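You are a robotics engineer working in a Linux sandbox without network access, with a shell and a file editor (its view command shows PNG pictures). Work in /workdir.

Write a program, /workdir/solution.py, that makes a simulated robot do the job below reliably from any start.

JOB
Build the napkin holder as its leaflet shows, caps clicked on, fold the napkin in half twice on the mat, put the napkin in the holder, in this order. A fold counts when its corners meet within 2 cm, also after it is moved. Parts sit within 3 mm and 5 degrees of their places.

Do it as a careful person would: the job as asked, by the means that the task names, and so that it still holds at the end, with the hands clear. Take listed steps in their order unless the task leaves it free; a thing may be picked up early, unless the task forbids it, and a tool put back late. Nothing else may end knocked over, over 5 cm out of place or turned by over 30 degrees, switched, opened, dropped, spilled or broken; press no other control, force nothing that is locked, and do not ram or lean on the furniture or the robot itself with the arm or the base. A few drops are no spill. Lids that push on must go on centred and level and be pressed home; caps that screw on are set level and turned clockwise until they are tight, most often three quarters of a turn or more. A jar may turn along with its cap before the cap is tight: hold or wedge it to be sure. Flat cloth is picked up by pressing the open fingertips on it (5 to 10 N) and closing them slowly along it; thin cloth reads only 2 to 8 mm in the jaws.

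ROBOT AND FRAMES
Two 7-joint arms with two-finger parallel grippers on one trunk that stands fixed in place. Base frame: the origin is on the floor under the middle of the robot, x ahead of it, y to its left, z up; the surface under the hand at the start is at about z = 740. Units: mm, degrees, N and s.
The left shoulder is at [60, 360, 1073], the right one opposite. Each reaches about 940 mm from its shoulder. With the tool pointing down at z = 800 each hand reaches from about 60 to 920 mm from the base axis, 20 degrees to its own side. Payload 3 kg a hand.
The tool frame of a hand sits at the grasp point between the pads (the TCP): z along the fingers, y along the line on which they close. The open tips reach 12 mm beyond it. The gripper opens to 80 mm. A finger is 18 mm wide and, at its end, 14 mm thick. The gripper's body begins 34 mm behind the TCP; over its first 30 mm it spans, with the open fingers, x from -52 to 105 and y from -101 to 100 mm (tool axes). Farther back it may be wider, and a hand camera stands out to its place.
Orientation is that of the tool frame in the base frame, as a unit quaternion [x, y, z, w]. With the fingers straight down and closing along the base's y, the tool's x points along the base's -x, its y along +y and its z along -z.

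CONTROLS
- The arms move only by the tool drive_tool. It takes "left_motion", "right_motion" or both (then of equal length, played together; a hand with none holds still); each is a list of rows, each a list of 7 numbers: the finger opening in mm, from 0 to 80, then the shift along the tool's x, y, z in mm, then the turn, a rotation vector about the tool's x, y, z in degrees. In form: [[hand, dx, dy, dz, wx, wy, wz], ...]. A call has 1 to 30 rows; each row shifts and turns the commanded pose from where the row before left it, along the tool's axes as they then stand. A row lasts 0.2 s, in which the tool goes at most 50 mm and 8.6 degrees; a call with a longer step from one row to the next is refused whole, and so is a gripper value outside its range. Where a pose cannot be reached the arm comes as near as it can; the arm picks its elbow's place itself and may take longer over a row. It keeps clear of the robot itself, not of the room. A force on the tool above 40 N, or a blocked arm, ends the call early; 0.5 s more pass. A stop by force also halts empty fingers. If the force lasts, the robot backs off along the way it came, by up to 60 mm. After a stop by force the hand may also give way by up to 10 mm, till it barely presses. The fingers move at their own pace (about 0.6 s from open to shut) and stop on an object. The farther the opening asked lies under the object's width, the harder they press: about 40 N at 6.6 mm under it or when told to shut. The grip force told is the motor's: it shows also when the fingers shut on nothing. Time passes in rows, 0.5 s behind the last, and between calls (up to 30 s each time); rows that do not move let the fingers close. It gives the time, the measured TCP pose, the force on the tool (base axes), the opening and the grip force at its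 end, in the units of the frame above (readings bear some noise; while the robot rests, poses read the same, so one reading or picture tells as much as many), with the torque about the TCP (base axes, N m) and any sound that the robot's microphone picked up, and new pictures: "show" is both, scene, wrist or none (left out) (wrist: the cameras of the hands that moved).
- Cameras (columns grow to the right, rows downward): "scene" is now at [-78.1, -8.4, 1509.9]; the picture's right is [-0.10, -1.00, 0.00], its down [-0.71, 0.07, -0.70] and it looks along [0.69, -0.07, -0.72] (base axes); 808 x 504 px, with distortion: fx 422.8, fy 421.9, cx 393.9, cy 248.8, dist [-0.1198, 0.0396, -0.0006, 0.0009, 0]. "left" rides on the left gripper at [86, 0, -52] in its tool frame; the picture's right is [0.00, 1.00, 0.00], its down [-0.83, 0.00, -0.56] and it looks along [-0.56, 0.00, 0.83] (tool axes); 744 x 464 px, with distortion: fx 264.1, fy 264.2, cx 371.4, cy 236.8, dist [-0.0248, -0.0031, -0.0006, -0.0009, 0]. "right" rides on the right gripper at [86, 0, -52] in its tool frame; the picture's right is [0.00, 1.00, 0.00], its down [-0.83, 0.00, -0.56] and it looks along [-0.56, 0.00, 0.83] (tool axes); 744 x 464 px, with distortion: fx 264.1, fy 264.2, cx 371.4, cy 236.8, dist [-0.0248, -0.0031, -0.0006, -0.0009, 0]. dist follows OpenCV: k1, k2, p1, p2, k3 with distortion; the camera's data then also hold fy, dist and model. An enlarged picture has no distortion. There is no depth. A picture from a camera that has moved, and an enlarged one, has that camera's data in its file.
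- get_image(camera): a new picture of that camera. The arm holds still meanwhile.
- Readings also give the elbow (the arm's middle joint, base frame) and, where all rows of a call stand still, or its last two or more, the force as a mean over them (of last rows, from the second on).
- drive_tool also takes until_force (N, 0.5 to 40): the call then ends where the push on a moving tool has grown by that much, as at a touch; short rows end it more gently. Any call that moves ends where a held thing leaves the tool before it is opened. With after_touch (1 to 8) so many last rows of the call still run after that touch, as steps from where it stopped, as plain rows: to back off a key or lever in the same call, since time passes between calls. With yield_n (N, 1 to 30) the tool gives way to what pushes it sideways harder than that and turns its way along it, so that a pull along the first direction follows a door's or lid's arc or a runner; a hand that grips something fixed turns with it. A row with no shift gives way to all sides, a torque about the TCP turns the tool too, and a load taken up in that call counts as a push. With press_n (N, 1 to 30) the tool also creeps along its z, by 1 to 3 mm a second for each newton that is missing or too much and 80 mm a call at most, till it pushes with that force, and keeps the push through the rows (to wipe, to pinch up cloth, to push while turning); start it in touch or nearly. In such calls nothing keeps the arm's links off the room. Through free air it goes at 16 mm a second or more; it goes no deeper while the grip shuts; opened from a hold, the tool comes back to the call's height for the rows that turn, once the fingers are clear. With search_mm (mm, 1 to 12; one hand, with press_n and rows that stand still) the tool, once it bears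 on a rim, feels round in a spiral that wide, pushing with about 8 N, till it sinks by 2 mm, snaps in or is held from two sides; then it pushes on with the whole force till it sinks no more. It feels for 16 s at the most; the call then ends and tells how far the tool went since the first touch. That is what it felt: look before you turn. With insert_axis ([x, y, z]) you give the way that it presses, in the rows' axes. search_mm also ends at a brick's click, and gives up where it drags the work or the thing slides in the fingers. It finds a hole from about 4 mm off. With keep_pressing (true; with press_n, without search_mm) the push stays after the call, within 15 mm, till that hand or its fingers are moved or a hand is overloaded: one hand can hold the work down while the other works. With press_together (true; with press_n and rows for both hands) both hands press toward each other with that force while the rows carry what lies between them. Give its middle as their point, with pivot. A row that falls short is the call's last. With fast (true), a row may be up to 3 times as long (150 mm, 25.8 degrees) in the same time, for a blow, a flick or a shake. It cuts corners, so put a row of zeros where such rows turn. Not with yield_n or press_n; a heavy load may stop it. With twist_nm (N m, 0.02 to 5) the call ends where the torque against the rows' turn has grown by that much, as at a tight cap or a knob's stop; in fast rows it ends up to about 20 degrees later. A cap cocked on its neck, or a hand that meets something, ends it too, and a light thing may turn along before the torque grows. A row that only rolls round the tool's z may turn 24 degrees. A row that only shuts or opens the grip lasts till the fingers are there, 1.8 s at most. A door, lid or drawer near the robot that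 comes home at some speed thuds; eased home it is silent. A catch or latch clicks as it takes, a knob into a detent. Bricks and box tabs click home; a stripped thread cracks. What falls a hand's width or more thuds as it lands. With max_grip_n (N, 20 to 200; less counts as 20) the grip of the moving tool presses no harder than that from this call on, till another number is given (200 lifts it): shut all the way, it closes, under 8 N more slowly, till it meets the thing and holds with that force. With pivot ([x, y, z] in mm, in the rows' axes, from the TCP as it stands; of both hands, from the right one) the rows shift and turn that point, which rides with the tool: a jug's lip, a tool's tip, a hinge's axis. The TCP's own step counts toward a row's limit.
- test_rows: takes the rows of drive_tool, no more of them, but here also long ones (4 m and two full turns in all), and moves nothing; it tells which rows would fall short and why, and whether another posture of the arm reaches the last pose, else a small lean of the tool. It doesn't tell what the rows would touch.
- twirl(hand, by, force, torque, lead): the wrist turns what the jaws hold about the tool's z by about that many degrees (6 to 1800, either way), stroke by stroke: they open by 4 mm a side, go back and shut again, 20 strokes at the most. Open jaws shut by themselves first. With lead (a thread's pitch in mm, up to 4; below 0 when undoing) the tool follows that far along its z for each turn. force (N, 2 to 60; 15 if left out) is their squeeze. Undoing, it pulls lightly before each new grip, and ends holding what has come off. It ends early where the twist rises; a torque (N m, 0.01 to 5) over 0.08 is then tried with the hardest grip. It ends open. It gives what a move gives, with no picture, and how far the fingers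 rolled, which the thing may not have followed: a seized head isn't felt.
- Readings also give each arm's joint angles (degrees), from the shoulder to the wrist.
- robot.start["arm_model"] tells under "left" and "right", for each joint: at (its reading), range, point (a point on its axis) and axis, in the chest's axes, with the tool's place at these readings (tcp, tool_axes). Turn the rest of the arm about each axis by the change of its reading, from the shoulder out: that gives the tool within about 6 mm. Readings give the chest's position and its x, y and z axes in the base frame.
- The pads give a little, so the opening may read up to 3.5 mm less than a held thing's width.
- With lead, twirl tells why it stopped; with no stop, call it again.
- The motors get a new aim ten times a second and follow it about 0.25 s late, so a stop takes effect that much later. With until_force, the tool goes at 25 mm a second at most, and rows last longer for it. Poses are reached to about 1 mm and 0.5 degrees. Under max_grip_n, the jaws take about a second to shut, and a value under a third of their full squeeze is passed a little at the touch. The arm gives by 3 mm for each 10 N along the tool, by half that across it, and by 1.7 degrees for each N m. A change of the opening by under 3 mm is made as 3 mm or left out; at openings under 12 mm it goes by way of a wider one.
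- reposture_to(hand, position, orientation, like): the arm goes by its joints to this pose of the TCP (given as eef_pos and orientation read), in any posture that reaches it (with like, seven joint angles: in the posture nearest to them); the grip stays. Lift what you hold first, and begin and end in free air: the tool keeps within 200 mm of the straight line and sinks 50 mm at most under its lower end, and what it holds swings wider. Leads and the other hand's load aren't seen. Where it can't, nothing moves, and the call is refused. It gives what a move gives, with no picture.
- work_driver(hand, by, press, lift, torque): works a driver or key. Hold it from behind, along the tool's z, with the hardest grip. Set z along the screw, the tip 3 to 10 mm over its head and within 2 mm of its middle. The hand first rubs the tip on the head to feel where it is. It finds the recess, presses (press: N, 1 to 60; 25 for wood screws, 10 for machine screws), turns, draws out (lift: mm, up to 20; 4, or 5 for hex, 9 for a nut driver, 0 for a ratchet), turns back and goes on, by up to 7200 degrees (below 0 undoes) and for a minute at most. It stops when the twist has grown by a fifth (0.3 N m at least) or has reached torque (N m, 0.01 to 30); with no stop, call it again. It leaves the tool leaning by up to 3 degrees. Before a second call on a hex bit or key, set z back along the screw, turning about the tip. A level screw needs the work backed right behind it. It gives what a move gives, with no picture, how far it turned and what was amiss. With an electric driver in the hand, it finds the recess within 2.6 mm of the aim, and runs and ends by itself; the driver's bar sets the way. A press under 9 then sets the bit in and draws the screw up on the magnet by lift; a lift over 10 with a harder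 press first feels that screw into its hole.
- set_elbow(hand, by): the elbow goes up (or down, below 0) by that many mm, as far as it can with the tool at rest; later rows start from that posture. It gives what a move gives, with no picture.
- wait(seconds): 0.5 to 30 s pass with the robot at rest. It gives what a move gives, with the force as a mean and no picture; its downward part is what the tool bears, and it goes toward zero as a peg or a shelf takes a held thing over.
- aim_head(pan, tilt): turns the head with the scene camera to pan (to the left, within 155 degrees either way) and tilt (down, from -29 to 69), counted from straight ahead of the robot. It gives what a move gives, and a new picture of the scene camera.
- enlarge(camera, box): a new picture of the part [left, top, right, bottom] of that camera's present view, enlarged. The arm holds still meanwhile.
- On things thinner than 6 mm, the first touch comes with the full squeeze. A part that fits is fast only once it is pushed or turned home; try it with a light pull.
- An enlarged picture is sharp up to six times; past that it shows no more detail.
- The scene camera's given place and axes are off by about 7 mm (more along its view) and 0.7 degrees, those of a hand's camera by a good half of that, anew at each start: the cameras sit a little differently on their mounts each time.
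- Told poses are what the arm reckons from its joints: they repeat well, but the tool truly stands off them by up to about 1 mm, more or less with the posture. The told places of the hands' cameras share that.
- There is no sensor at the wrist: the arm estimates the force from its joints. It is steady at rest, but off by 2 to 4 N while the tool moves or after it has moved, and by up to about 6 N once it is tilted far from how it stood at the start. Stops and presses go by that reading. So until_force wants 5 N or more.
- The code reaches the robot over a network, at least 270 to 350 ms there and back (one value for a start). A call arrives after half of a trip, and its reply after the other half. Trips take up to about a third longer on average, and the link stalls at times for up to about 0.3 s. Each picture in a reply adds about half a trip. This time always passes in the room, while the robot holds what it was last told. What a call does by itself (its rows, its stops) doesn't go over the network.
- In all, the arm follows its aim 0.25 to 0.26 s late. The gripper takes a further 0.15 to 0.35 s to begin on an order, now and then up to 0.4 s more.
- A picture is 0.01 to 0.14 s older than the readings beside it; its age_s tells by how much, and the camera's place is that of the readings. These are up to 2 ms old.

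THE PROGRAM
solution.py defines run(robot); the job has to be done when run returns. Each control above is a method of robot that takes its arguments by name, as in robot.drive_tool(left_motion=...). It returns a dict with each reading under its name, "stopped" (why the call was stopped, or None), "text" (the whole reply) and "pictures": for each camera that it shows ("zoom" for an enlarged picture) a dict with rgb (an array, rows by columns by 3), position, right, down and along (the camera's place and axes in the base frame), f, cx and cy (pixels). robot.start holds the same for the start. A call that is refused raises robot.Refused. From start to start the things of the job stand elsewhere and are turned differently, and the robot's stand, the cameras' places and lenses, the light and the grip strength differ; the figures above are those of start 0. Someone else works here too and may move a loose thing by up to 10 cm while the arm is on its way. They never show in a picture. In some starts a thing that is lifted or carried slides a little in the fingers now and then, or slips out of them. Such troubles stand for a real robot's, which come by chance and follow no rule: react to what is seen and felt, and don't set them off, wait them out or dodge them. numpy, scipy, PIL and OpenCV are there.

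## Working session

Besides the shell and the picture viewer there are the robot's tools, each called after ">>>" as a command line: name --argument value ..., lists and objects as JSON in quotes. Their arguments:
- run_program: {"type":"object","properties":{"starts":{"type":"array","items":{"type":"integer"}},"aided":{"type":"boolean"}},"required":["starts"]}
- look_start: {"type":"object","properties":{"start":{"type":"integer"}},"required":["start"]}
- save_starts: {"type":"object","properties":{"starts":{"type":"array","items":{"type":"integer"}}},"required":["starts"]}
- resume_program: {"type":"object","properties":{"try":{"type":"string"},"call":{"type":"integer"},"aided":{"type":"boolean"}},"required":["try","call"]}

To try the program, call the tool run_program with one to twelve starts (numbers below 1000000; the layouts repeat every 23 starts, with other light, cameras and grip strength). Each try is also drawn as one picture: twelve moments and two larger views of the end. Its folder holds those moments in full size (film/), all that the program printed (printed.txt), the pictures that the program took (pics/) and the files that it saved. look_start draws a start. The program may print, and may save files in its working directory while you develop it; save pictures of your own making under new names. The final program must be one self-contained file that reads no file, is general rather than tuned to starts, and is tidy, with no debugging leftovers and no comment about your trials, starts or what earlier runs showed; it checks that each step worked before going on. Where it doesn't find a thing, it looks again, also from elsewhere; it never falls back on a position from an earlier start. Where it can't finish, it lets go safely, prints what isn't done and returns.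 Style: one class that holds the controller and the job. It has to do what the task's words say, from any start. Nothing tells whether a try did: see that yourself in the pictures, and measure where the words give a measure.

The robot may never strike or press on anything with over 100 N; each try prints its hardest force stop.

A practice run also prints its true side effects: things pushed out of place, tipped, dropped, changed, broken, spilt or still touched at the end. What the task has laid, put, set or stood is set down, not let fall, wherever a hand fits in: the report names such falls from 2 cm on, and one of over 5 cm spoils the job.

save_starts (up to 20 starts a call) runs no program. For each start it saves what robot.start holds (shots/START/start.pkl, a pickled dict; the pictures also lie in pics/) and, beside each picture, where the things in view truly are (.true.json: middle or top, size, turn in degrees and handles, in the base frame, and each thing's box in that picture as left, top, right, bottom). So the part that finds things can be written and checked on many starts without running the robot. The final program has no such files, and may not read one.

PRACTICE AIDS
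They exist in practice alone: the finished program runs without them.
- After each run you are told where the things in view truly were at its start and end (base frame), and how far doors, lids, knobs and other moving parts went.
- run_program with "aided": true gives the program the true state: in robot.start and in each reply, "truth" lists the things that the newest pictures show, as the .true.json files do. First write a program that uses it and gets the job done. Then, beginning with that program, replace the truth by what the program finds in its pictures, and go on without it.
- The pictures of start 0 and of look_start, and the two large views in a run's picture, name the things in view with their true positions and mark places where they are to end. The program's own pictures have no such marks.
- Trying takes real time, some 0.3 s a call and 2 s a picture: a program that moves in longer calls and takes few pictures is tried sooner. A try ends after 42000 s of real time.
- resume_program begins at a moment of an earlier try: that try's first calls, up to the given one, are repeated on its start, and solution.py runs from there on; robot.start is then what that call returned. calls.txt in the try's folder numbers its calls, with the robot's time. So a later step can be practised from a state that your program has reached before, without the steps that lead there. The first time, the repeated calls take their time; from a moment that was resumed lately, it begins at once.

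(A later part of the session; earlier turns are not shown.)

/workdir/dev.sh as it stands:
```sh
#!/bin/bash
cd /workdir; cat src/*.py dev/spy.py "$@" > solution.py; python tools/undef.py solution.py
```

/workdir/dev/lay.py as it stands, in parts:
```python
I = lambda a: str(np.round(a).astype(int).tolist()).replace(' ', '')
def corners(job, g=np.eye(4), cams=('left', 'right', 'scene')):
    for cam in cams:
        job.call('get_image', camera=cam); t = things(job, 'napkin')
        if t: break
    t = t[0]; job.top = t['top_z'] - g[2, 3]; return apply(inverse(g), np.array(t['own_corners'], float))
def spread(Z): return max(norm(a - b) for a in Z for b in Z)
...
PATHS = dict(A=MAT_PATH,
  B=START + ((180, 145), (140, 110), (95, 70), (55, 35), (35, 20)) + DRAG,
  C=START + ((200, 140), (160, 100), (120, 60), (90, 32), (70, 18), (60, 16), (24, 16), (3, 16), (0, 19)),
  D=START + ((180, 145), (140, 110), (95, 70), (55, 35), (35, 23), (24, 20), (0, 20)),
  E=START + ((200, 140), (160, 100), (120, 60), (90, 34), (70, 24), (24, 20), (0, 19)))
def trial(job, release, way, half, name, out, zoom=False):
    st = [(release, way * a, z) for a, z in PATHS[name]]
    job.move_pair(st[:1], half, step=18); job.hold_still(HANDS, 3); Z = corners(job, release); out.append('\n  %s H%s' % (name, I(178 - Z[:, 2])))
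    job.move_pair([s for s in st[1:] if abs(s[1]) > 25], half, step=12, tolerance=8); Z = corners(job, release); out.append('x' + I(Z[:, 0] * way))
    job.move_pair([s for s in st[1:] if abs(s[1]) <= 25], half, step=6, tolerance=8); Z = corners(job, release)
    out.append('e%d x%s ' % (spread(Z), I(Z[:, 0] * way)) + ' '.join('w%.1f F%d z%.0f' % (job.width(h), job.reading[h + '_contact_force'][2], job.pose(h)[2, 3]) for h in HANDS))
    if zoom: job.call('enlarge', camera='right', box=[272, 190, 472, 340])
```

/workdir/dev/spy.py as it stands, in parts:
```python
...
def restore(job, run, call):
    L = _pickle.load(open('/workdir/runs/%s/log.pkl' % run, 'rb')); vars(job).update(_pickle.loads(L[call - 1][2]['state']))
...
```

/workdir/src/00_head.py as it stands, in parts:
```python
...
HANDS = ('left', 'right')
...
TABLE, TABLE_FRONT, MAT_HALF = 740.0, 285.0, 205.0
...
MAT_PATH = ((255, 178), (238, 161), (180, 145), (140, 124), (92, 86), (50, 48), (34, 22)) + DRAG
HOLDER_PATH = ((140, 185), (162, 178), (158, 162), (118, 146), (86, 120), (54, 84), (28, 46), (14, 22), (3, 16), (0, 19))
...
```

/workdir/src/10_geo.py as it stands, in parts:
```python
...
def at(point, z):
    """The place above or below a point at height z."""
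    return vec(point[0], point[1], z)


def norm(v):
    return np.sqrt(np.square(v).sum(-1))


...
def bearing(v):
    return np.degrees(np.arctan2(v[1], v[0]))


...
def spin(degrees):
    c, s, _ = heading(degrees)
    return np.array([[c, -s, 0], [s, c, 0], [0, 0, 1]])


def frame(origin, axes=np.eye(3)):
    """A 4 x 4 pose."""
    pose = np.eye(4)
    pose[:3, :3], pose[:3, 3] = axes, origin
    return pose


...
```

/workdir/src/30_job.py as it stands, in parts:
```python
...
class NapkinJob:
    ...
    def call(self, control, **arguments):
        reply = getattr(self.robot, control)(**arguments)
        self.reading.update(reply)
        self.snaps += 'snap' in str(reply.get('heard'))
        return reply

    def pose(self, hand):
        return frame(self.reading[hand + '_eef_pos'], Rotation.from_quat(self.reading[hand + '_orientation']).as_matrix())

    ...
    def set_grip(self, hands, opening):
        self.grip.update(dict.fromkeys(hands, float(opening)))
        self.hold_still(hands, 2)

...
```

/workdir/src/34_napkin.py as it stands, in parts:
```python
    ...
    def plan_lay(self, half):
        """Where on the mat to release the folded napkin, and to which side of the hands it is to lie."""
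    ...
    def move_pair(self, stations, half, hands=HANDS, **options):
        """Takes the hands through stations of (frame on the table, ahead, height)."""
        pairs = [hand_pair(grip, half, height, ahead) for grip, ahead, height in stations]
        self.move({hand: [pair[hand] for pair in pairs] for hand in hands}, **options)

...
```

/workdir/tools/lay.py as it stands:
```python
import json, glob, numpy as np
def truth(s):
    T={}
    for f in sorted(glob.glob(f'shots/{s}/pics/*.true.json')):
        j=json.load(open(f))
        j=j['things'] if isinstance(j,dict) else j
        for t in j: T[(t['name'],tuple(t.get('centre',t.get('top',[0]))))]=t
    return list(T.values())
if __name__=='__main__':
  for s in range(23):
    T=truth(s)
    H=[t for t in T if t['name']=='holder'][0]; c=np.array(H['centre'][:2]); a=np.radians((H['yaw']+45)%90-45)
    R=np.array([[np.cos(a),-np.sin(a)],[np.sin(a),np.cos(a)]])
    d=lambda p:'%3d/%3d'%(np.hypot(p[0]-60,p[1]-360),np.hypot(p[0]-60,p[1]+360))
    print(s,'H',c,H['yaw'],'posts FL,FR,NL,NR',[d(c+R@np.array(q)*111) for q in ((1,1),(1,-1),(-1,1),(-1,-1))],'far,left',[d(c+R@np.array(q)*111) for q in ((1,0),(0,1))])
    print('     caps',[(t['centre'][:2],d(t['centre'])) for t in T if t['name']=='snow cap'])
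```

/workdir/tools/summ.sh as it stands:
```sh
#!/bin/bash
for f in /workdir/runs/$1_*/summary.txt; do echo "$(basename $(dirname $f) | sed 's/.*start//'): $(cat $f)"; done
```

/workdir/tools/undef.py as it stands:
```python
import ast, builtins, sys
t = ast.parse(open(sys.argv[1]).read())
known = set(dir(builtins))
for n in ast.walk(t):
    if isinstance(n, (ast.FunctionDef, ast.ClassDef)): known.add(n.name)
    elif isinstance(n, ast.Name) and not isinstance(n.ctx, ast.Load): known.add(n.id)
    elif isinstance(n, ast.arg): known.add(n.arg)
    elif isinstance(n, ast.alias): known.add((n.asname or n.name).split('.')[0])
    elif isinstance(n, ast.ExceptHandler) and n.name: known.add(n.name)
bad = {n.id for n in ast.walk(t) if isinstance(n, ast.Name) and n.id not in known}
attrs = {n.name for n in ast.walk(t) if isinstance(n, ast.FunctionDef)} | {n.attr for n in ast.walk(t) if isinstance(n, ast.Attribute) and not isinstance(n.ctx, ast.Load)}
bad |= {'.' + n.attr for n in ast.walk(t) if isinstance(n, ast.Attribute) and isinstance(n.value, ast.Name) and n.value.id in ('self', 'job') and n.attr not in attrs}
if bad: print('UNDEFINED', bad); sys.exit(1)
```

>>> run_program --starts '[325,326,327,328,329,330,331,332,346,369,414,416]' --aided true

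```text
start 325: the program ran to its end; ended at 1070 s after 473 calls; force stops 0; side effects: none; picture: runs/209_start325/film.png
truly, at the start (base frame, mm): holder middle [586.0, 24.0, 768.0], turned -92.0 degrees; snowflake panel middle [652.0, -188.0, 764.0], turned -30.0 degrees; lettered panel middle [634.0, -219.0, 764.0], turned -30.0 degrees; snowflake panel middle [616.0, -250.0, 764.0], turned -30.0 degrees; lettered panel middle [598.0, -282.0, 764.0], turned -30.0 degrees; snow cap middle [815.0, 125.0, 750.0], turned 83.0 degrees; snow cap middle [769.0, 58.0, 750.0], turned -125.0 degrees; snow cap middle [773.0, -55.0, 750.0], turned 3.0 degrees; snow cap middle [790.0, -113.0, 750.0], turned 80.0 degrees; napkin middle [710.0, 361.0, 741.0], its own corners [[525.0, 508.0, 741.0], [560.0, 177.0, 741.0], [894.0, 219.0, 741.0], [859.0, 536.0, 741.0]], 98% lying open; mat top [710.0, 360.0, 740.0], turned 90.0 degrees; holder top [586.0, 24.0, 748.0], turned 88.0 degrees; panel rest middle [625.0, -235.0, 748.0], turned -120.0 degrees; long snowflake arm middle [585.0, -372.0, 746.0], turned -3.0 degrees; long snowflake arm middle [585.0, -438.0, 746.0], turned 1.0 degrees; long snowflake arm middle [735.0, -372.0, 746.0], turned 3.0 degrees
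truly, at the end (base frame, mm): holder middle [584.0, 16.0, 768.0], turned -92.0 degrees; snowflake panel middle [589.0, 126.0, 768.0], turned -3.0 degrees; lettered panel middle [695.0, 12.0, 768.0], turned 88.0 degrees; snowflake panel middle [580.0, -94.0, 768.0], turned -3.0 degrees; lettered panel middle [474.0, 22.0, 768.0], turned 88.0 degrees; snow cap middle [479.0, 131.0, 798.0], turned -128.0 degrees; snow cap middle [690.0, -98.0, 798.0], turned -107.0 degrees; snow cap middle [470.0, -89.0, 798.0], turned -127.0 degrees; snow cap middle [699.0, 121.0, 799.0], turned 90.0 degrees; napkin middle [586.0, 17.0, 750.0], its own corners [[673.0, 95.0, 751.0], [663.0, 91.0, 749.0], [669.0, 90.0, 749.0], [669.0, 90.0, 750.0]], 26% lying open; mat top [710.0, 360.0, 740.0], turned 90.0 degrees; holder top [584.0, 16.0, 748.0], turned 88.0 degrees; star ornament pack middle [550.0, 860.0, 778.0], turned -90.0 degrees; snowflake ornament pack middle [650.0, 860.0, 778.0], turned -84.0 degrees; panel rest middle [623.0, -240.0, 748.0], turned -119.0 degrees; penguin ornament pack middle [750.0, 860.0, 778.0], turned -87.0 degrees
the jaws missed the part
the napkin's lower layer doesn't rise
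the napkin's lower layer doesn't rise
the napkin's lower layer doesn't rise
the napkin's lower layer doesn't rise
the napkin's lower layer doesn't rise
Done.
calls 473 time 1070

start 326: the program ran to its end; ended at 729 s after 328 calls; force stops 0; side effects: none; picture: runs/209_start326/film.png
truly, at the start (base frame, mm): holder middle [528.0, -69.0, 768.0], turned -97.0 degrees; snowflake panel middle [598.0, -237.0, 764.0], turned -1.0 degrees; lettered panel middle [597.0, -273.0, 764.0], turned -1.0 degrees; snowflake panel middle [597.0, -309.0, 764.0], turned -1.0 degrees; lettered panel middle [596.0, -345.0, 764.0], turned -1.0 degrees; snow cap middle [792.0, 12.0, 750.0], turned 35.0 degrees; snow cap middle [771.0, -329.0, 750.0], turned -46.0 degrees; snow cap middle [730.0, 7.0, 750.0], turned 44.0 degrees; snow cap middle [717.0, -163.0, 750.0], turned -54.0 degrees; napkin middle [737.0, 259.0, 741.0], its own corners [[557.0, 412.0, 741.0], [582.0, 80.0, 741.0], [917.0, 112.0, 741.0], [892.0, 430.0, 741.0]], 97% lying open; mat top [710.0, 260.0, 740.0], turned 90.0 degrees; holder top [528.0, -69.0, 748.0], turned 83.0 degrees; panel rest middle [597.0, -291.0, 748.0], turned -91.0 degrees; long snowflake arm middle [585.0, -472.0, 746.0], turned -3.0 degrees; long snowflake arm middle [585.0, -538.0, 746.0], turned 1.0 degrees; long snowflake arm middle [735.0, -472.0, 746.0], turned 3.0 degrees
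truly, at the end (base frame, mm): holder middle [524.0, -73.0, 768.0], turned -97.0 degrees; snowflake panel middle [537.0, 36.0, 768.0], turned -7.0 degrees; lettered panel middle [634.0, -87.0, 768.0], turned 83.0 degrees; snowflake panel middle [512.0, -183.0, 768.0], turned -7.0 degrees; lettered panel middle [415.0, -60.0, 768.0], turned 83.0 degrees; snow cap middle [646.0, 23.0, 798.0], turned 35.0 degrees; snow cap middle [621.0, -195.0, 798.0], turned -26.0 degrees; snow cap middle [403.0, -170.0, 799.0], turned 125.0 degrees; snow cap middle [428.0, 49.0, 799.0], turned -144.0 degrees; napkin middle [526.0, -74.0, 750.0], its own corners [[617.0, -2.0, 751.0], [609.0, -2.0, 749.0], [614.0, -3.0, 749.0], [613.0, -8.0, 750.0]], 26% lying open; mat top [710.0, 260.0, 740.0], turned 90.0 degrees; holder top [524.0, -73.0, 748.0], turned 83.0 degrees; star ornament pack middle [550.0, 760.0, 778.0], turned -90.0 degrees; snowflake ornament pack middle [650.0, 760.0, 778.0], turned -84.0 degrees; panel rest middle [597.0, -292.0, 748.0], turned -92.0 degrees; penguin ornament pack middle [750.0, 760.0, 778.0], turned -87.0 degrees
Done.
calls 328 time 728

start 327: the program ran to its end; ended at 1405 s after 671 calls; force stops 0; side effects: none; picture: runs/209_start327/film.png
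truly, at the start (base frame, mm): holder middle [647.0, -97.0, 768.0], turned -84.0 degrees; snowflake panel middle [649.0, -290.0, 764.0], turned -9.0 degrees; lettered panel middle [643.0, -326.0, 764.0], turned -9.0 degrees; snowflake panel middle [638.0, -361.0, 764.0], turned -9.0 degrees; lettered panel middle [632.0, -397.0, 764.0], turned -9.0 degrees; snow cap middle [814.0, -24.0, 750.0], turned -109.0 degrees; snow cap middle [816.0, 42.0, 750.0], turned -106.0 degrees; snow cap middle [813.0, -125.0, 750.0], turned -93.0 degrees; snow cap middle [798.0, -356.0, 750.0], turned 149.0 degrees; napkin middle [652.0, 278.0, 741.0], its own corners [[496.0, 456.0, 741.0], [472.0, 123.0, 741.0], [808.0, 105.0, 741.0], [831.0, 424.0, 741.0]], 98% lying open; mat top [710.0, 260.0, 740.0], turned 90.0 degrees; holder top [647.0, -97.0, 748.0], turned 96.0 degrees; panel rest middle [640.0, -344.0, 748.0], turned -99.0 degrees; long snowflake arm middle [585.0, -472.0, 746.0], turned -3.0 degrees
truly, at the end (base frame, mm): holder middle [643.0, -107.0, 768.0], turned -84.0 degrees; snowflake panel middle [632.0, 2.0, 768.0], turned 6.0 degrees; lettered panel middle [753.0, -96.0, 768.0], turned 96.0 degrees; snowflake panel middle [655.0, -217.0, 768.0], turned 6.0 degrees; lettered panel middle [533.0, -118.0, 768.0], turned 96.0 degrees; snow cap middle [522.0, -9.0, 799.0], turned -79.0 degrees; snow cap middle [544.0, -228.0, 798.0], turned -146.0 degrees; snow cap middle [741.0, 13.0, 798.0], turned -73.0 degrees; snow cap middle [763.0, -206.0, 798.0], turned 159.0 degrees; napkin middle [646.0, -103.0, 750.0], its own corners [[719.0, -13.0, 751.0], [714.0, -16.0, 749.0], [717.0, -16.0, 749.0], [717.0, -19.0, 750.0]], 26% lying open; mat top [710.0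, 260.0, 740.0], turned 90.0 degrees; holder top [643.0, -107.0, 748.0], turned 96.0 degrees; star ornament pack middle [550.0, 760.0, 778.0], turned -90.0 degrees; snowflake ornament pack middle [650.0, 760.0, 778.0], turned -84.0 degrees; panel rest middle [641.0, -341.0, 748.0], turned -99.0 degrees; penguin ornament pack middle [750.0, 760.0, 778.0], turned -87.0 degrees
a move was stopped: stopped in row 17 (right hand): the held thing left the tool; the commanded pose is now the measured one
a move was stopped: stopped in row 9 (right hand): the held thing left the tool; the commanded pose is now the measured one
a hand fell short of its goal
a hand fell short of its goal
the napkin's lower layer doesn't rise
the ridge doesn't hold all the layers
the ridge doesn't hold all the layers
the ridge doesn't hold all the layers
the ridge doesn't hold all the layers
Done.
calls 671 time 1404

start 328: the program ran to its end; ended at 793 s after 342 calls; force stops 0; side effects: none; picture: runs/209_start328/film.png
truly, at the start (base frame, mm): holder middle [620.0, -95.0, 768.0], turned -79.0 degrees; snowflake panel middle [640.0, -294.0, 764.0], turned 8.0 degrees; lettered panel middle [645.0, -330.0, 764.0], turned 8.0 degrees; snowflake panel middle [650.0, -365.0, 764.0], turned 8.0 degrees; lettered panel middle [654.0, -401.0, 764.0], turned 8.0 degrees; snow cap middle [802.0, 19.0, 750.0], turned 141.0 degrees; snow cap middle [805.0, -55.0, 750.0], turned -75.0 degrees; snow cap middle [803.0, -266.0, 750.0], turned 5.0 degrees; snow cap middle [802.0, -130.0, 750.0], turned -2.0 degrees; napkin middle [712.0, 323.0, 741.0], its own corners [[501.0, 430.0, 741.0], [603.0, 113.0, 741.0], [921.0, 222.0, 741.0], [823.0, 525.0, 741.0]], 98%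 lying open; mat top [710.0, 260.0, 740.0], turned 90.0 degrees; holder top [620.0, -95.0, 748.0], turned 101.0 degrees; panel rest middle [647.0, -348.0, 748.0], turned -82.0 degrees; long snowflake arm middle [585.0, -472.0, 746.0], turned -3.0 degrees; long snowflake arm middle [735.0, -472.0, 746.0], turned 3.0 degrees; long snowflake arm middle [585.0, -538.0, 746.0], turned 1.0 degrees
truly, at the end (base frame, mm): holder middle [617.0, -105.0, 768.0], turned -80.0 degrees; snowflake panel middle [636.0, -214.0, 768.0], turned 10.0 degrees; lettered panel middle [508.0, -124.0, 768.0], turned 100.0 degrees; snowflake panel middle [597.0, 3.0, 768.0], turned 10.0 degrees; lettered panel middle [725.0, -85.0, 768.0], turned 100.0 degrees; snow cap middle [705.0, 23.0, 799.0], turned -149.0 degrees; snow cap middle [489.0, -16.0, 798.0], turned 135.0 degrees; snow cap middle [528.0, -233.0, 798.0], turned 45.0 degrees; snow cap middle [744.0, -194.0, 798.0], turned -2.0 degrees; napkin middle [618.0, -104.0, 750.0], its own corners [[685.0, -9.0, 750.0], [671.0, -12.0, 749.0], [682.0, -10.0, 749.0], [681.0, -14.0, 750.0]], 26% lying open; mat top [710.0, 260.0, 740.0], turned 90.0 degrees; holder top [617.0, -105.0, 748.0], turned 100.0 degrees; star ornament pack middle [550.0, 760.0, 778.0], turned -90.0 degrees; snowflake ornament pack middle [650.0, 760.0, 778.0], turned -84.0 degrees; panel rest middle [647.0, -349.0, 748.0], turned -82.0 degrees; penguin ornament pack middle [750.0, 760.0, 778.0], turned -87.0 degrees
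the napkin's lower layer doesn't rise
Done.
calls 342 time 793

start 329: the program ran to its end; ended at 931 s after 418 calls; force stops 0; side effects: none; picture: runs/209_start329/film.png
truly, at the start (base frame, mm): holder middle [559.0, -68.0, 768.0], turned -177.0 degrees; snowflake panel middle [578.0, -290.0, 764.0], turned -8.0 degrees; lettered panel middle [573.0, -326.0, 764.0], turned -8.0 degrees; snowflake panel middle [568.0, -362.0, 764.0], turned -8.0 degrees; lettered panel middle [563.0, -397.0, 764.0], turned -8.0 degrees; snow cap middle [795.0, -30.0, 750.0], turned -82.0 degrees; snow cap middle [732.0, -6.0, 750.0], turned 103.0 degrees; snow cap middle [762.0, 37.0, 750.0], turned -117.0 degrees; snow cap middle [811.0, 38.0, 750.0], turned -51.0 degrees; napkin middle [687.0, 306.0, 741.0], its own corners [[485.0, 430.0, 741.0], [561.0, 105.0, 741.0], [887.0, 188.0, 741.0], [814.0, 498.0, 741.0]], 98% lying open; mat top [710.0, 260.0, 740.0], turned 90.0 degrees; holder top [559.0, -68.0, 748.0], turned 3.0 degrees; panel rest middle [571.0, -344.0, 748.0], turned -98.0 degrees; long snowflake arm middle [585.0, -472.0, 746.0], turned -3.0 degrees; long snowflake arm middle [585.0, -538.0, 746.0], turned 1.0 degrees; long snowflake arm middle [735.0, -472.0, 746.0], turned 3.0 degrees
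truly, at the end (base frame, mm): holder middle [554.0, -71.0, 768.0], turned -177.0 degrees; snowflake panel middle [665.0, -66.0, 768.0], turned 93.0 degrees; lettered panel middle [549.0, 39.0, 768.0], turned 3.0 degrees; snowflake panel middle [445.0, -77.0, 768.0], turned 93.0 degrees; lettered panel middle [559.0, -181.0, 768.0], turned 3.0 degrees; snow cap middle [670.0, -175.0, 798.0], turned -101.0 degrees; snow cap middle [439.0, 34.0, 798.0], turned 133.0 degrees; snow cap middle [450.0, -186.0, 798.0], turned 3.0 degrees; snow cap middle [659.0, 44.0, 798.0], turned -62.0 degrees; napkin middle [556.0, -66.0, 750.0], its own corners [[634.0, 19.0, 752.0], [625.0, 18.0, 749.0], [631.0, 18.0, 750.0], [631.0, 14.0, 751.0]], 26% lying open; mat top [710.0, 260.0, 740.0], turned 90.0 degrees; holder top [554.0, -71.0, 748.0], turned 3.0 degrees; star ornament pack middle [550.0, 760.0, 778.0], turned -90.0 degrees; snowflake ornament pack middle [650.0, 760.0, 778.0], turned -84.0 degrees; panel rest middle [572.0, -338.0, 748.0], turned -99.0 degrees; penguin ornament pack middle [750.0, 760.0, 778.0], turned -87.0 degrees
the napkin's lower layer doesn't rise
Done.
calls 418 time 930

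start 330: the program ran to its end; ended at 785 s after 358 calls; force stops 0; side effects: none; picture: runs/209_start330/film.png
truly, at the start (base frame, mm): holder middle [596.0, -196.0, 768.0], turned -90.0 degrees; snowflake panel middle [599.0, -393.0, 764.0], turned -19.0 degrees; lettered panel middle [588.0, -427.0, 764.0], turned -19.0 degrees; snowflake panel middle [576.0, -461.0, 764.0], turned -19.0 degrees; lettered panel middle [564.0, -495.0, 764.0], turned -19.0 degrees; snow cap middle [749.0, -299.0, 750.0], turned 10.0 degrees; snow cap middle [773.0, -105.0, 750.0], turned -121.0 degrees; snow cap middle [774.0, -236.0, 750.0], turned 73.0 degrees; snow cap middle [799.0, -289.0, 750.0], turned -128.0 degrees; napkin middle [737.0, 171.0, 741.0], its own corners [[557.0, 326.0, 741.0], [581.0, -7.0, 741.0], [916.0, 24.0, 741.0], [893.0, 342.0, 741.0]], 98% lying open; mat top [710.0, 160.0, 740.0], turned 90.0 degrees; holder top [596.0, -196.0, 748.0], turned 90.0 degrees; panel rest middle [582.0, -444.0, 748.0], turned -109.0 degrees
truly, at the end (base frame, mm): holder middle [592.0, -202.0, 768.0], turned -88.0 degrees; snowflake panel middle [589.0, -92.0, 768.0], turned 2.0 degrees; lettered panel middle [702.0, -200.0, 768.0], turned 92.0 degrees; snowflake panel middle [595.0, -312.0, 768.0], turned 2.0 degrees; lettered panel middle [481.0, -205.0, 768.0], turned 91.0 degrees; snow cap middle [699.0, -89.0, 799.0], turned 32.0 degrees; snow cap middle [485.0, -315.0, 799.0], turned -121.0 degrees; snow cap middle [705.0, -309.0, 798.0], turned 63.0 degrees; snow cap middle [479.0, -95.0, 798.0], turned -87.0 degrees; napkin middle [592.0, -196.0, 751.0], its own corners [[672.0, -112.0, 752.0], [665.0, -117.0, 749.0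], [671.0, -117.0, 749.0], [669.0, -118.0, 751.0]], 26% lying open; mat top [710.0, 160.0, 740.0], turned 90.0 degrees; holder top [592.0, -202.0, 748.0], turned 92.0 degrees; star ornament pack middle [550.0, 660.0, 778.0], turned -90.0 degrees; snowflake ornament pack middle [650.0, 660.0, 778.0], turned -84.0 degrees; panel rest middle [581.0, -445.0, 748.0], turned -109.0 degrees; penguin ornament pack middle [750.0, 660.0, 778.0], turned -87.0 degrees
the napkin's lower layer doesn't rise
Done.
calls 358 time 784

start 331: the program ran to its end; ended at 736 s after 330 calls; force stops 0; side effects: none; picture: runs/209_start331/film.png
truly, at the start (base frame, mm): holder middle [611.0, -67.0, 768.0], turned -87.0 degrees; snowflake panel middle [548.0, -256.0, 764.0], turned -15.0 degrees; lettered panel middle [539.0, -291.0, 764.0], turned -15.0 degrees; snowflake panel middle [529.0, -326.0, 764.0], turned -15.0 degrees; lettered panel middle [520.0, -361.0, 764.0], turned -15.0 degrees; snow cap middle [804.0, -18.0, 750.0], turned -10.0 degrees; snow cap middle [751.0, -238.0, 750.0], turned -178.0 degrees; snow cap middle [758.0, -348.0, 750.0], turned -11.0 degrees; snow cap middle [810.0, -212.0, 750.0], turned -101.0 degrees; napkin middle [733.0, 291.0, 741.0], its own corners [[572.0, 464.0, 741.0], [558.0, 131.0, 741.0], [894.0, 123.0, 741.0], [907.0, 442.0, 741.0]], 97% lying open; mat top [710.0, 260.0, 740.0], turned 90.0 degrees; holder top [611.0, -67.0, 748.0], turned 93.0 degrees; panel rest middle [534.0, -309.0, 748.0], turned -105.0 degrees; long snowflake arm middle [585.0, -472.0, 746.0], turned -3.0 degrees; long snowflake arm middle [585.0, -538.0, 746.0], turned 1.0 degrees; long snowflake arm middle [735.0, -472.0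, 746.0], turned 3.0 degrees
truly, at the end (base frame, mm): holder middle [613.0, -79.0, 768.0], turned -87.0 degrees; snowflake panel middle [608.0, 32.0, 768.0], turned 3.0 degrees; lettered panel middle [723.0, -73.0, 768.0], turned 93.0 degrees; snowflake panel middle [619.0, -188.0, 768.0], turned 3.0 degrees; lettered panel middle [503.0, -83.0, 768.0], turned 93.0 degrees; snow cap middle [509.0, -194.0, 798.0], turned -171.0 degrees; snow cap middle [498.0, 26.0, 798.0], turned 73.0 degrees; snow cap middle [729.0, -183.0, 798.0], turned 4.0 degrees; snow cap middle [718.0, 36.0, 799.0], turned -82.0 degrees; napkin middle [615.0, -79.0, 750.0], its own corners [[694.0, 5.0, 751.0], [685.0, 7.0, 749.0], [691.0, 6.0, 749.0], [691.0, -1.0, 750.0]], 26% lying open; mat top [710.0, 260.0, 740.0], turned 90.0 degrees; holder top [613.0, -79.0, 748.0], turned 93.0 degrees; star ornament pack middle [550.0, 760.0, 778.0], turned -90.0 degrees; snowflake ornament pack middle [650.0, 760.0, 778.0], turned -84.0 degrees; panel rest middle [534.0, -310.0, 748.0], turned -105.0 degrees; penguin ornament pack middle [750.0, 760.0, 778.0], turned -87.0 degrees
Done.
calls 330 time 736

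start 332: the program ran to its end; ended at 703 s after 328 calls; force stops 0; side effects: none; picture: runs/209_start332/film.png
truly, at the start (base frame, mm): holder middle [558.0, -74.0, 768.0], turned -87.0 degrees; snowflake panel middle [550.0, -252.0, 764.0], turned 3.0 degrees; lettered panel middle [552.0, -288.0, 764.0], turned 3.0 degrees; snowflake panel middle [554.0, -324.0, 764.0], turned 3.0 degrees; lettered panel middle [556.0, -360.0, 764.0], turned 3.0 degrees; snow cap middle [742.0, 35.0, 750.0], turned -73.0 degrees; snow cap middle [716.0, -7.0, 750.0], turned 178.0 degrees; snow cap middle [741.0, -176.0, 750.0], turned -119.0 degrees; snow cap middle [799.0, -136.0, 750.0], turned -112.0 degrees; napkin middle [735.0, 314.0, 741.0], its own corners [[553.0, 465.0, 741.0], [582.0, 132.0, 741.0], [917.0, 169.0, 741.0], [888.0, 487.0, 741.0]], 98% lying open; mat top [710.0, 260.0, 740.0], turned 90.0 degrees; holder top [558.0, -74.0, 748.0], turned 93.0 degrees; panel rest middle [553.0, -306.0, 748.0], turned -87.0 degrees; long snowflake arm middle [585.0, -472.0, 746.0], turned -3.0 degrees; long snowflake arm middle [585.0, -538.0, 746.0], turned 1.0 degrees; long snowflake arm middle [735.0, -472.0, 746.0], turned 3.0 degrees
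truly, at the end (base frame, mm): holder middle [555.0, -79.0, 768.0], turned -87.0 degrees; snowflake panel middle [549.0, 31.0, 768.0], turned 3.0 degrees; lettered panel middle [445.0, -85.0, 768.0], turned 93.0 degrees; snowflake panel middle [562.0, -189.0, 768.0], turned 3.0 degrees; lettered panel middle [666.0, -73.0, 768.0], turned 93.0 degrees; snow cap middle [658.0, 37.0, 799.0], turned 28.0 degrees; snow cap middle [439.0, 24.0, 798.0], turned -143.0 degrees; snow cap middle [452.0, -196.0, 798.0], turned -81.0 degrees; snow cap middle [672.0, -182.0, 798.0], turned -71.0 degrees; napkin middle [556.0, -78.0, 750.0], its own corners [[634.0, 8.0, 752.0], [627.0, 6.0, 749.0], [632.0, 7.0, 750.0], [631.0, 1.0, 751.0]], 26% lying open; mat top [710.0, 260.0, 740.0], turned 90.0 degrees; holder top [555.0, -79.0, 748.0], turned 93.0 degrees; star ornament pack middle [550.0, 760.0, 778.0], turned -90.0 degrees; snowflake ornament pack middle [650.0, 760.0, 778.0], turned -84.0 degrees; panel rest middle [553.0, -305.0, 748.0], turned -86.0 degrees; penguin ornament pack middle [750.0, 760.0, 778.0], turned -87.0 degrees
Done.
calls 328 time 702

start 346: the program ran to its end; ended at 819 s after 376 calls; force stops 0; side effects: none; picture: runs/209_start346/film.png
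truly, at the start (base frame, mm): holder middle [623.0, 6.0, 768.0], turned -85.0 degrees; snowflake panel middle [591.0, -191.0, 764.0], turned -7.0 degrees; lettered panel middle [587.0, -227.0, 764.0], turned -7.0 degrees; snowflake panel middle [582.0, -263.0, 764.0], turned -7.0 degrees; lettered panel middle [578.0, -298.0, 764.0], turned -7.0 degrees; snow cap middle [791.0, -140.0, 750.0], turned -171.0 degrees; snow cap middle [801.0, 12.0, 750.0], turned -178.0 degrees; snow cap middle [788.0, -35.0, 750.0], turned -100.0 degrees; snow cap middle [792.0, -245.0, 750.0], turned 100.0 degrees; napkin middle [692.0, 366.0, 741.0], its own corners [[490.0, 489.0, 741.0], [566.0, 165.0, 741.0], [892.0, 248.0, 741.0], [818.0, 559.0, 741.0]], 98% lying open; mat top [710.0, 360.0, 740.0], turned 90.0 degrees; holder top [623.0, 6.0, 748.0], turned 95.0 degrees; panel rest middle [585.0, -245.0, 748.0], turned -97.0 degrees; long snowflake arm middle [585.0, -372.0, 746.0], turned -3.0 degrees; long snowflake arm middle [585.0, -438.0, 746.0], turned 1.0 degrees; long snowflake arm middle [735.0, -372.0, 746.0], turned 3.0 degrees
truly, at the end (base frame, mm): holder middle [620.0, -2.0, 768.0], turned -86.0 degrees; snowflake panel middle [612.0, 108.0, 768.0], turned 4.0 degrees; lettered panel middle [730.0, 6.0, 768.0], turned 94.0 degrees; snowflake panel middle [628.0, -112.0, 768.0], turned 4.0 degrees; lettered panel middle [510.0, -11.0, 768.0], turned 94.0 degrees; snow cap middle [502.0, 99.0, 799.0], turned -121.0 degrees; snow cap middle [518.0, -120.0, 799.0], turned -169.0 degrees; snow cap middle [721.0, 115.0, 798.0], turned -69.0 degrees; snow cap middle [738.0, -104.0, 798.0], turned 109.0 degrees; napkin middle [621.0, 1.0, 750.0], its own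 corners [[696.0, 91.0, 752.0], [690.0, 80.0, 749.0], [696.0, 86.0, 749.0], [694.0, 85.0, 751.0]], 26% lying open; mat top [710.0, 360.0, 740.0], turned 90.0 degrees; holder top [620.0, -2.0, 748.0], turned 94.0 degrees; star ornament pack middle [550.0, 860.0, 778.0], turned -90.0 degrees; snowflake ornament pack middle [650.0, 860.0, 778.0], turned -84.0 degrees; panel rest middle [584.0, -246.0, 748.0], turned -96.0 degrees; penguin ornament pack middle [750.0, 860.0, 778.0], turned -87.0 degrees
the ridge doesn't hold all the layers
Done.
calls 376 time 818

start 369: the program ran to its end; ended at 794 s after 355 calls; force stops 0; side effects: none; picture: runs/209_start369/film.png
truly, at the start (base frame, mm): holder middle [623.0, 6.0, 768.0], turned -85.0 degrees; snowflake panel middle [591.0, -191.0, 764.0], turned -7.0 degrees; lettered panel middle [587.0, -227.0, 764.0], turned -7.0 degrees; snowflake panel middle [582.0, -263.0, 764.0], turned -7.0 degrees; lettered panel middle [578.0, -298.0, 764.0], turned -7.0 degrees; snow cap middle [791.0, -140.0, 750.0], turned -171.0 degrees; snow cap middle [801.0, 12.0, 750.0], turned -178.0 degrees; snow cap middle [788.0, -35.0, 750.0], turned -100.0 degrees; snow cap middle [792.0, -245.0, 750.0], turned 100.0 degrees; napkin middle [692.0, 366.0, 741.0], its own corners [[490.0, 489.0, 741.0], [566.0, 165.0, 741.0], [892.0, 248.0, 741.0], [818.0, 559.0, 741.0]], 98% lying open; mat top [710.0, 360.0, 740.0], turned 90.0 degrees; holder top [623.0, 6.0, 748.0], turned 95.0 degrees; panel rest middle [585.0, -245.0, 748.0], turned -97.0 degrees; long snowflake arm middle [585.0, -372.0, 746.0], turned -3.0 degrees; long snowflake arm middle [585.0, -438.0, 746.0], turned 1.0 degrees; long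 snowflake arm middle [735.0, -372.0, 746.0], turned 3.0 degrees
truly, at the end (base frame, mm): holder middle [622.0, -3.0, 768.0], turned -85.0 degrees; snowflake panel middle [612.0, 107.0, 768.0], turned 5.0 degrees; lettered panel middle [732.0, 7.0, 768.0], turned 95.0 degrees; snowflake panel middle [632.0, -113.0, 768.0], turned 5.0 degrees; lettered panel middle [512.0, -13.0, 768.0], turned 95.0 degrees; snow cap middle [522.0, -122.0, 798.0], turned -134.0 degrees; snow cap middle [503.0, 97.0, 798.0], turned -148.0 degrees; snow cap middle [741.0, -103.0, 798.0], turned -90.0 degrees; snow cap middle [722.0, 116.0, 798.0], turned 143.0 degrees; napkin middle [623.0, -3.0, 750.0], its own corners [[699.0, 86.0, 752.0], [693.0, 81.0, 749.0], [695.0, 83.0, 750.0], [694.0, 80.0, 751.0]], 26% lying open; mat top [710.0, 360.0, 740.0], turned 90.0 degrees; holder top [622.0, -3.0, 748.0], turned 95.0 degrees; star ornament pack middle [550.0, 860.0, 778.0], turned -90.0 degrees; snowflake ornament pack middle [650.0, 860.0, 778.0], turned -84.0 degrees; panel rest middle [584.0, -246.0, 748.0], turned -97.0 degrees; napkin holder leaflet middle [948.0, -42.0, 873.0], turned -89.0 degrees
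the napkin's lower layer doesn't rise
Done.
calls 355 time 793

start 414: the program ran to its end; ended at 708 s after 337 calls; force stops 0; side effects: none; picture: runs/209_start414/film.png
truly, at the start (base frame, mm): holder middle [559.0, -224.0, 768.0], turned -90.0 degrees; snowflake panel middle [542.0, -397.0, 764.0], turned -5.0 degrees; lettered panel middle [539.0, -433.0, 764.0], turned -5.0 degrees; snowflake panel middle [536.0, -469.0, 764.0], turned -5.0 degrees; lettered panel middle [533.0, -505.0, 764.0], turned -5.0 degrees; snow cap middle [799.0, -342.0, 750.0], turned -120.0 degrees; snow cap middle [808.0, -161.0, 750.0], turned -72.0 degrees; snow cap middle [744.0, -293.0, 750.0], turned -70.0 degrees; snow cap middle [723.0, -125.0, 750.0], turned 54.0 degrees; napkin middle [725.0, 181.0, 741.0], its own corners [[540.0, 328.0, 741.0], [576.0, -4.0, 741.0], [910.0, 40.0, 741.0], [874.0, 356.0, 741.0]], 98% lying open; mat top [710.0, 110.0, 740.0], turned 90.0 degrees; holder top [559.0, -224.0, 748.0], turned 90.0 degrees; panel rest middle [538.0, -451.0, 748.0], turned -95.0 degrees; long snowflake arm middle [585.0, -622.0, 746.0], turned -3.0 degrees
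truly, at the end (base frame, mm): holder middle [554.0, -231.0, 768.0], turned -90.0 degrees; snowflake panel middle [555.0, -341.0, 768.0], turned 0.0 degrees; lettered panel middle [664.0, -230.0, 768.0], turned 90.0 degrees; snowflake panel middle [553.0, -120.0, 768.0], turned 0.0 degrees; lettered panel middle [444.0, -232.0, 768.0], turned 90.0 degrees; snow cap middle [663.0, -120.0, 799.0], turned -106.0 degrees; snow cap middle [444.0, -341.0, 798.0], turned 28.0 degrees; snow cap middle [664.0, -340.0, 798.0], turned -72.0 degrees; snow cap middle [443.0, -121.0, 798.0], turned 65.0 degrees; napkin middle [556.0, -228.0, 750.0], its own corners [[638.0, -147.0, 751.0], [631.0, -147.0, 749.0], [636.0, -149.0, 749.0], [635.0, -151.0, 750.0]], 24% lying open; mat top [710.0, 110.0, 740.0], turned 90.0 degrees; holder top [554.0, -231.0, 748.0], turned 90.0 degrees; star ornament pack middle [550.0, 610.0, 778.0], turned -90.0 degrees; snowflake ornament pack middle [650.0, 610.0, 778.0], turned -84.0 degrees; panel rest middle [538.0, -450.0, 748.0], turned -95.0 degrees; penguin ornament pack middle [750.0, 610.0, 778.0], turned -87.0 degrees
the jaws missed the part
Done.
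calls 337 time 708

start 416: the program ran to its end; ended at 726 s after 341 calls; force stops 0; side effects: none; picture: runs/209_start416/film.png
truly, at the start (base frame, mm): holder middle [652.0, -169.0, 768.0], turned -93.0 degrees; snowflake panel middle [558.0, -382.0, 764.0], turned 32.0 degrees; lettered panel middle [577.0, -412.0, 764.0], turned 32.0 degrees; snowflake panel middle [596.0, -442.0, 764.0], turned 32.0 degrees; lettered panel middle [616.0, -473.0, 764.0], turned 32.0 degrees; snow cap middle [818.0, -60.0, 750.0], turned 67.0 degrees; snow cap middle [816.0, -185.0, 750.0], turned -79.0 degrees; snow cap middle [755.0, -360.0, 750.0], turned 159.0 degrees; snow cap middle [797.0, -477.0, 750.0], turned 21.0 degrees; napkin middle [695.0, 201.0, 741.0], its own corners [[529.0, 369.0, 741.0], [525.0, 36.0, 741.0], [861.0, 38.0, 741.0], [864.0, 357.0, 741.0]], 98% lying open; mat top [710.0, 160.0, 740.0], turned 90.0 degrees; holder top [652.0, -169.0, 748.0], turned 87.0 degrees; panel rest middle [587.0, -427.0, 748.0], turned -58.0 degrees; long snowflake arm middle [585.0, -572.0, 746.0], turned -3.0 degrees; long snowflake arm middle [585.0, -638.0, 746.0], turned 1.0 degrees; long snowflake arm middle [735.0, -572.0, 746.0], turned 3.0 degrees
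truly, at the end (base frame, mm): holder middle [648.0, -180.0, 768.0], turned -93.0 degrees; snowflake panel middle [643.0, -290.0, 768.0], turned -3.0 degrees; lettered panel middle [538.0, -175.0, 768.0], turned 87.0 degrees; snowflake panel middle [653.0, -70.0, 768.0], turned -3.0 degrees; lettered panel middle [759.0, -186.0, 768.0], turned 87.0 degrees; snow cap middle [533.0, -285.0, 798.0], turned 46.0 degrees; snow cap middle [763.0, -76.0, 798.0], turned -56.0 degrees; snow cap middle [544.0, -65.0, 798.0], turned -101.0 degrees; snow cap middle [753.0, -295.0, 798.0], turned 41.0 degrees; napkin middle [649.0, -179.0, 750.0], its own corners [[736.0, -103.0, 751.0], [725.0, -100.0, 749.0], [733.0, -103.0, 749.0], [731.0, -108.0, 750.0]], 26% lying open; mat top [710.0, 160.0, 740.0], turned 90.0 degrees; holder top [648.0, -180.0, 748.0], turned 87.0 degrees; star ornament pack middle [550.0, 660.0, 778.0], turned -90.0 degrees; snowflake ornament pack middle [650.0, 660.0, 778.0], turned -84.0 degrees; panel rest middle [588.0, -429.0, 748.0], turned -58.0 degrees; penguin ornament pack middle [750.0, 660.0, 778.0], turned -87.0 degrees
Done.
calls 341 time 725
```

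```bash
cd /workdir; tools/summ.sh 209 | sed "s/napkin's //g; s/ doesn't//g; s/peg[0-9]* //g; s/clk[0-9]* //g" | cut -c1-900
```

```text
325: !jaws missed part#132 BUILT@227 drag LAID[-1,y-10] z19 e337 top9 x[151,149,147,148] | see(1.00 171x330x166x336) drag drag 7 arch0 !lower layer rise#310 arch0 !lower layer rise#331 arch0 !lower layer rise#350 arch0 !lower layer rise#369 arch0 !lower layer rise#388 arch32 pinch@402 4.0,8/4.3,9 H[163,165,167,166] LAID[1,y-10] z19 e18 top19 x[154,135,147,149] | see(1.00 164x170x164x168) take@441 4.1,9/4.1,8 H[165,168,169,165] LAID[1,y-2] z19 e10 top24 x[154,145,151,151] | caps[798,798,798,799] panels[]
326: BUILT@195 drag LAID[-1,y-40] z19 e338 top12 x[151,152,147,147] | see(1.00 174x329x166x339) drag arch73 pinch@261 4.9,8/3.8,4 H[167,167,170,166] LAID[1,y-20] z19 e13 top16 x[154,141,150,148] | see(0.99 165x169x165x168) take@298 4.9,9/3.8,9 H[166,170,170,168] LAID[1,y-6] z19 e8 top23 x[153,145,150,150] | caps[798,798,799,799] panels[]
327: !row 17 (right hand): held thing le#49 stray@77([-1,0,3] tilt89/90) !row 9 (right hand): held thing lef#88 stray@117([0,0,4] tilt89/90) !a hand fell short of its goal#140 !a hand fell short of its goal#143 stray@175([-7,4,5] tilt26/0) STOOD@218 BUILT@377 LAID[-1,y-20] z19 e337 top10 x[151,152,150,148] | see(0.99 170x326x170x337) drag arch1 !lower layer rise#434 arch67 !ridge hold all layers#474 arch51 !ridge hold all layers#513 arch28 !ridge hold all layers#552 arch55 !ridge hold all layers#592 arch62 pinch@605 4.6,10/4.2,9 H[164,166,168,165] LAID[1,y-20] z19 e10 top17 x[154,144,149,150] | see(1.00 164x168x165x170) take@642 4.9,10/4.0,10 H[165,171,172,169] LAID[1,y6] z19 e6 top23 x[155,150,153,152] | caps[799,798,798,798] panels[]
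328: BUILT@192 drag LAID[-1,y-20] z19 e337 top9 x[151,152,149,146] | see(1.00 172x332x167x336) drag arch3 !lower layer rise#264 arch54 pinch@276 4.1,14/2.5,38 H[164,164,168,165] LAID[1,y-20] z19 e19 top19 x[153,134,146,147] | see(1.00 162x169x165x168) take@314 4.0,13/2.4,38 H[164,166,169,164] LAID[1,y10] z19 e14 top25 x[154,140,151,149] | caps[799,798,798,798] panels[]
329: !part can't be lined up with holder#122 BUILT@262 drag LAID[-1,y-29] z19 e337 top12 x[149,152,147,145] | see(1.00 174x331x173x336) drag arch0 !lower layer rise#337 arch54 pinch@349 4.3,12/2.4,40 H[166,166,168,166] LAID[1,y-20] z19 e18 top18 x[156,138,149,150] | see(1.00 164x168x164x170) take@387 4.3,15/2.4,38 H[165,169,168,165] LAID[1,y2] z19 e9 top23 x[154,145,151,150] | caps[798,798,798,798] panels[]
330: BUILT@197 drag drag LAID[-1,y-20] z19 e338 top10 x[151,150,146,147] | see(1.00 171x333x168x336) drag arch0 !lower layer rise#281 arch68 pinch@294 4.4,9/4.2,7 H[166,166,170,167] LAID[1,y0] z19 e12 top16 x[154,142,150,148] | see(1.00 164x167x166x169) take@330 4.6,11/4.0,9 H[166,171,171,169] LAID[1,y1] z19 e9 top24 x[153,146,152,150] | caps[799,799,798,798] panels[]
331: BUILT@200 drag LAID[-1,y-20] z19 e337 top8 x[152,152,147,148] | see(0.99 171x331x167x336) drag arch72 pinch@265 5.0,11/4.0,9 H[164,166,167,164] LAID[1,y-20] z19 e10 top17 x[153,143,147,148] | see(1.00 166x168x165x170) take@302 4.8,14/3.8,12 H[166,170,170,168] LAID[1,y2] z19 e10 top23 x[154,145,151,151] | caps[798,798,798,799] panels[]
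332: BUILT@194 drag LAID[-1,y-29] z19 e338 top9 x[151,152,150,147] | see(1.00 171x331x168x336) drag arch66 pinch@262 4.6,11/4.0,8 H[164,166,170,167] LAID[1,y-20] z19 e10 top16 x[153,143,150,150] | see(0.99 165x169x165x169) take@300 4.5,9/4.2,7 H[165,170,171,168] LAID[1,y3] z19 e7 top23 x[154,147,152,151] | caps[799,798,798,798] panels[]
346: BUILT@192 drag LAID[-1,y-10] z19 e338 top14 x[153,149,144,148] | see(0.99 175x331x173x337) drag arch85 !ridge hold all layers#290 arch67 pinch@304 4.1,16/2.4,42 H[161,165,168,165] LAID[1,y-20] z19 e20 top22 x[154,135,146,150] | see(0.97 164x177x168x173) take@345 3.7,11/2.4,42 H[166,170,171,168] LAID[1,y4] z19 e12 top26 x[153,146,153,151] | caps[799,799,798,798] panels[]
369: BUILT@187 drag LAID[-1,y0] z19 e338 top11 x[154,148,146,148] | see(0.95 336x172x331x170) drag drag arch6 !lower layer rise#273 arch61 pinch@285 4.6,11/3.7,6 H[165,166,168,166] LAID[1,y-20] z19 e13 top16 x[154,141,148,151] | see(1.00 163x169x165x168) take@323 4.6,13/3.8,8 H[166,169,169,164] LAID[1,y4] z19 e8 top24 x[155,148,150,149] | caps[798,798,798,798] panels[]
414: !jaws missed part#110 BUILT@208 drag LAID[-1,y-29] z19 e338 top13 x[151,152,148,149] | see(0.99 175x331x166x337) drag 8 arch92 pinch@272 4.9,7/4.4,6 H[165,166,169,166] LAID[1,y0] z19 e14 top16 x[154,140,150,150] | see(1.00 165x167x165x168) take@308 4.9,9/4.4,7 H[166,170,172,169] LAID[1,y0] z19 e7 top23 x[154,147,152,151] | caps[799,798,798,798] panels[]
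416: !panel go into its slots#54 BUILT@219 LAID[-1,y-20] z19 e338 top10 x[151,152,147,147] | see(1.00 171x325x169x337) drag arch67 pinch@273 4.9,8/4.1,4 H[165,166,169,165] LAID[1,y-20] z19 e13 top17 x[154,141,148,148] | see(1.00 164x169x165x168) take@310 4.9,10/4.1,8 H[163,168,168,164] LAID[1,y-2] z19 e11 top24 x[154,143,151,149] | caps[798,798,798,798] panels[]
```

```bash
cd /workdir; sed -n '/^#274 /,/^#290 /p' runs/209_start328/spy.txt | cut -c1-170; cat > dev/r3.py <<'E'
RUN, CALL = '209_start328', 276
H0 = MAT_PATH[:-3]
PATHS.update(F=H0[:-1] + ((34, 30), (24, 25), (8, 24), (3, 19), (0, 19)),
             G=tuple((a + 25, z) for a, z in H0) + ((49, 16), (24, 16), (3, 16), (0, 19)),
             J=tuple((a + 25, z) for a, z in H0) + ((49, 16), (36, 16), (24, 30), (10, 18), (3, 16), (0, 19)),
             K=HOLDER_PATH)
def main(job):
    restore(job, RUN, CALL); job.grip = dict.fromkeys(HANDS, 2.0); out = []
    l, r = (at(job.pose(h)[:3, 3], TABLE) for h in HANDS); grip, half = frame((l + r) / 2, spin(bearing(l - r) - 90)), norm(l - r) / 2
    release, way = job.plan_lay(half)
    job.move_pair([(grip, 0, 110), (grip, 0, 205)], half, step=15, tolerance=6)
    for name in 'AFGJKA':
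        if out: job.move_pair([(release, 40 * way, 80), (release, 120 * way, 205)], half, step=15, tolerance=6)
        job.move_pair([(release, PATHS[name][0][0] * way, 205)], half, step=18, tolerance=6)
        trial(job, release, way, half, name, out)
        if len(out) < 4: job.call('enlarge', camera='left', box=[272, 190, 472, 340])
    job.set_grip(HANDS, 12); Z = corners(job, release); out.append('\n open e%d x%s' % (spread(Z), I(Z[:, 0] * way))); job.call('enlarge', camera='left', box=[272, 190, 472, 340])
    job.move_pair([(release, 0, 43)], half, step=5, opening=30); Z = corners(job, release); out.append('up e%d x%s' % (spread(Z), I(Z[:, 0] * way))); job.call('enlarge', camera='left', box=[272, 150, 472, 300])
    print(' '.join(out))
E
./dev.sh dev/lay.py dev/r3.py
```

```text
#274 g>move_pair  l [540.6, 290.6, 790.2] w49.6 F[0, 0, 0] r [594.8, 143.6, 790.4] w49.6 F[0, 0, 2]
#275 fold>fit_to_edges camera=left
#276 fold>fit_to_edges camera=right
#277 g>move_pair  l [540.2, 290.3, 759.8] w49.6 F[2, 0, 1] r [595.5, 142.1, 759.6] w49.6 F[0, 0, 1]
#278 g>move_pair  l [540.2, 290.5, 756.6] w49.6 F[1, 0, -1] r [595.2, 143.1, 754.9] w49.6 F[1, -1, 1]
#279 pinch_two_layers>press_on press_n=7 keep_pressing=True l [540.4, 290.5, 753.4] w49.6 F[1, 1, 6] r [595.9, 143.4, 754.0] w49.6 F[0, -2, 6]
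#280 pinch_two_layers>gather press_n=7 keep_pressing=True l [540.7, 290.8, 753.5] w23.7 F[1, 0, 5]
#281 g>pinch_two_layers camera=left
#282 pinch_two_layers>gather press_n=7 keep_pressing=True l [540.2, 290.2, 753.4] w15.1 F[0, 1, 7]
#283 g>move_pair  l [539.6, 291.9, 760.3] w14.7 F[0, 0, 0]
#284 pinch_two_layers>set_grip  l [539.6, 291.4, 760.5] w29.7 F[0, 0, 0]
#285 g>move_pair  l [544.7, 275.9, 763.4] w29.7 F[1, 0, -1]
#286 g>move_pair  l [545.8, 276.3, 757.7] w29.7 F[2, 0, -1]
#287 pinch_two_layers>clamp  l [545.2, 276.7, 757.6] w4.1 F[1, 0, 0]
#288 g>move_pair  l [545.4, 276.5, 776.2] w4.1 F[0, -1, 0]
#289 pinch_two_layers>gather press_n=7 keep_pressing=True r [595.7, 143.7, 754.0] w24.8 F[1, 0, 6]
#290 pinch_two_layers>gather press_n=7 keep_pressing=True r [595.7, 144.3, 754.0] w14.4 F[0, 0, 7]
```

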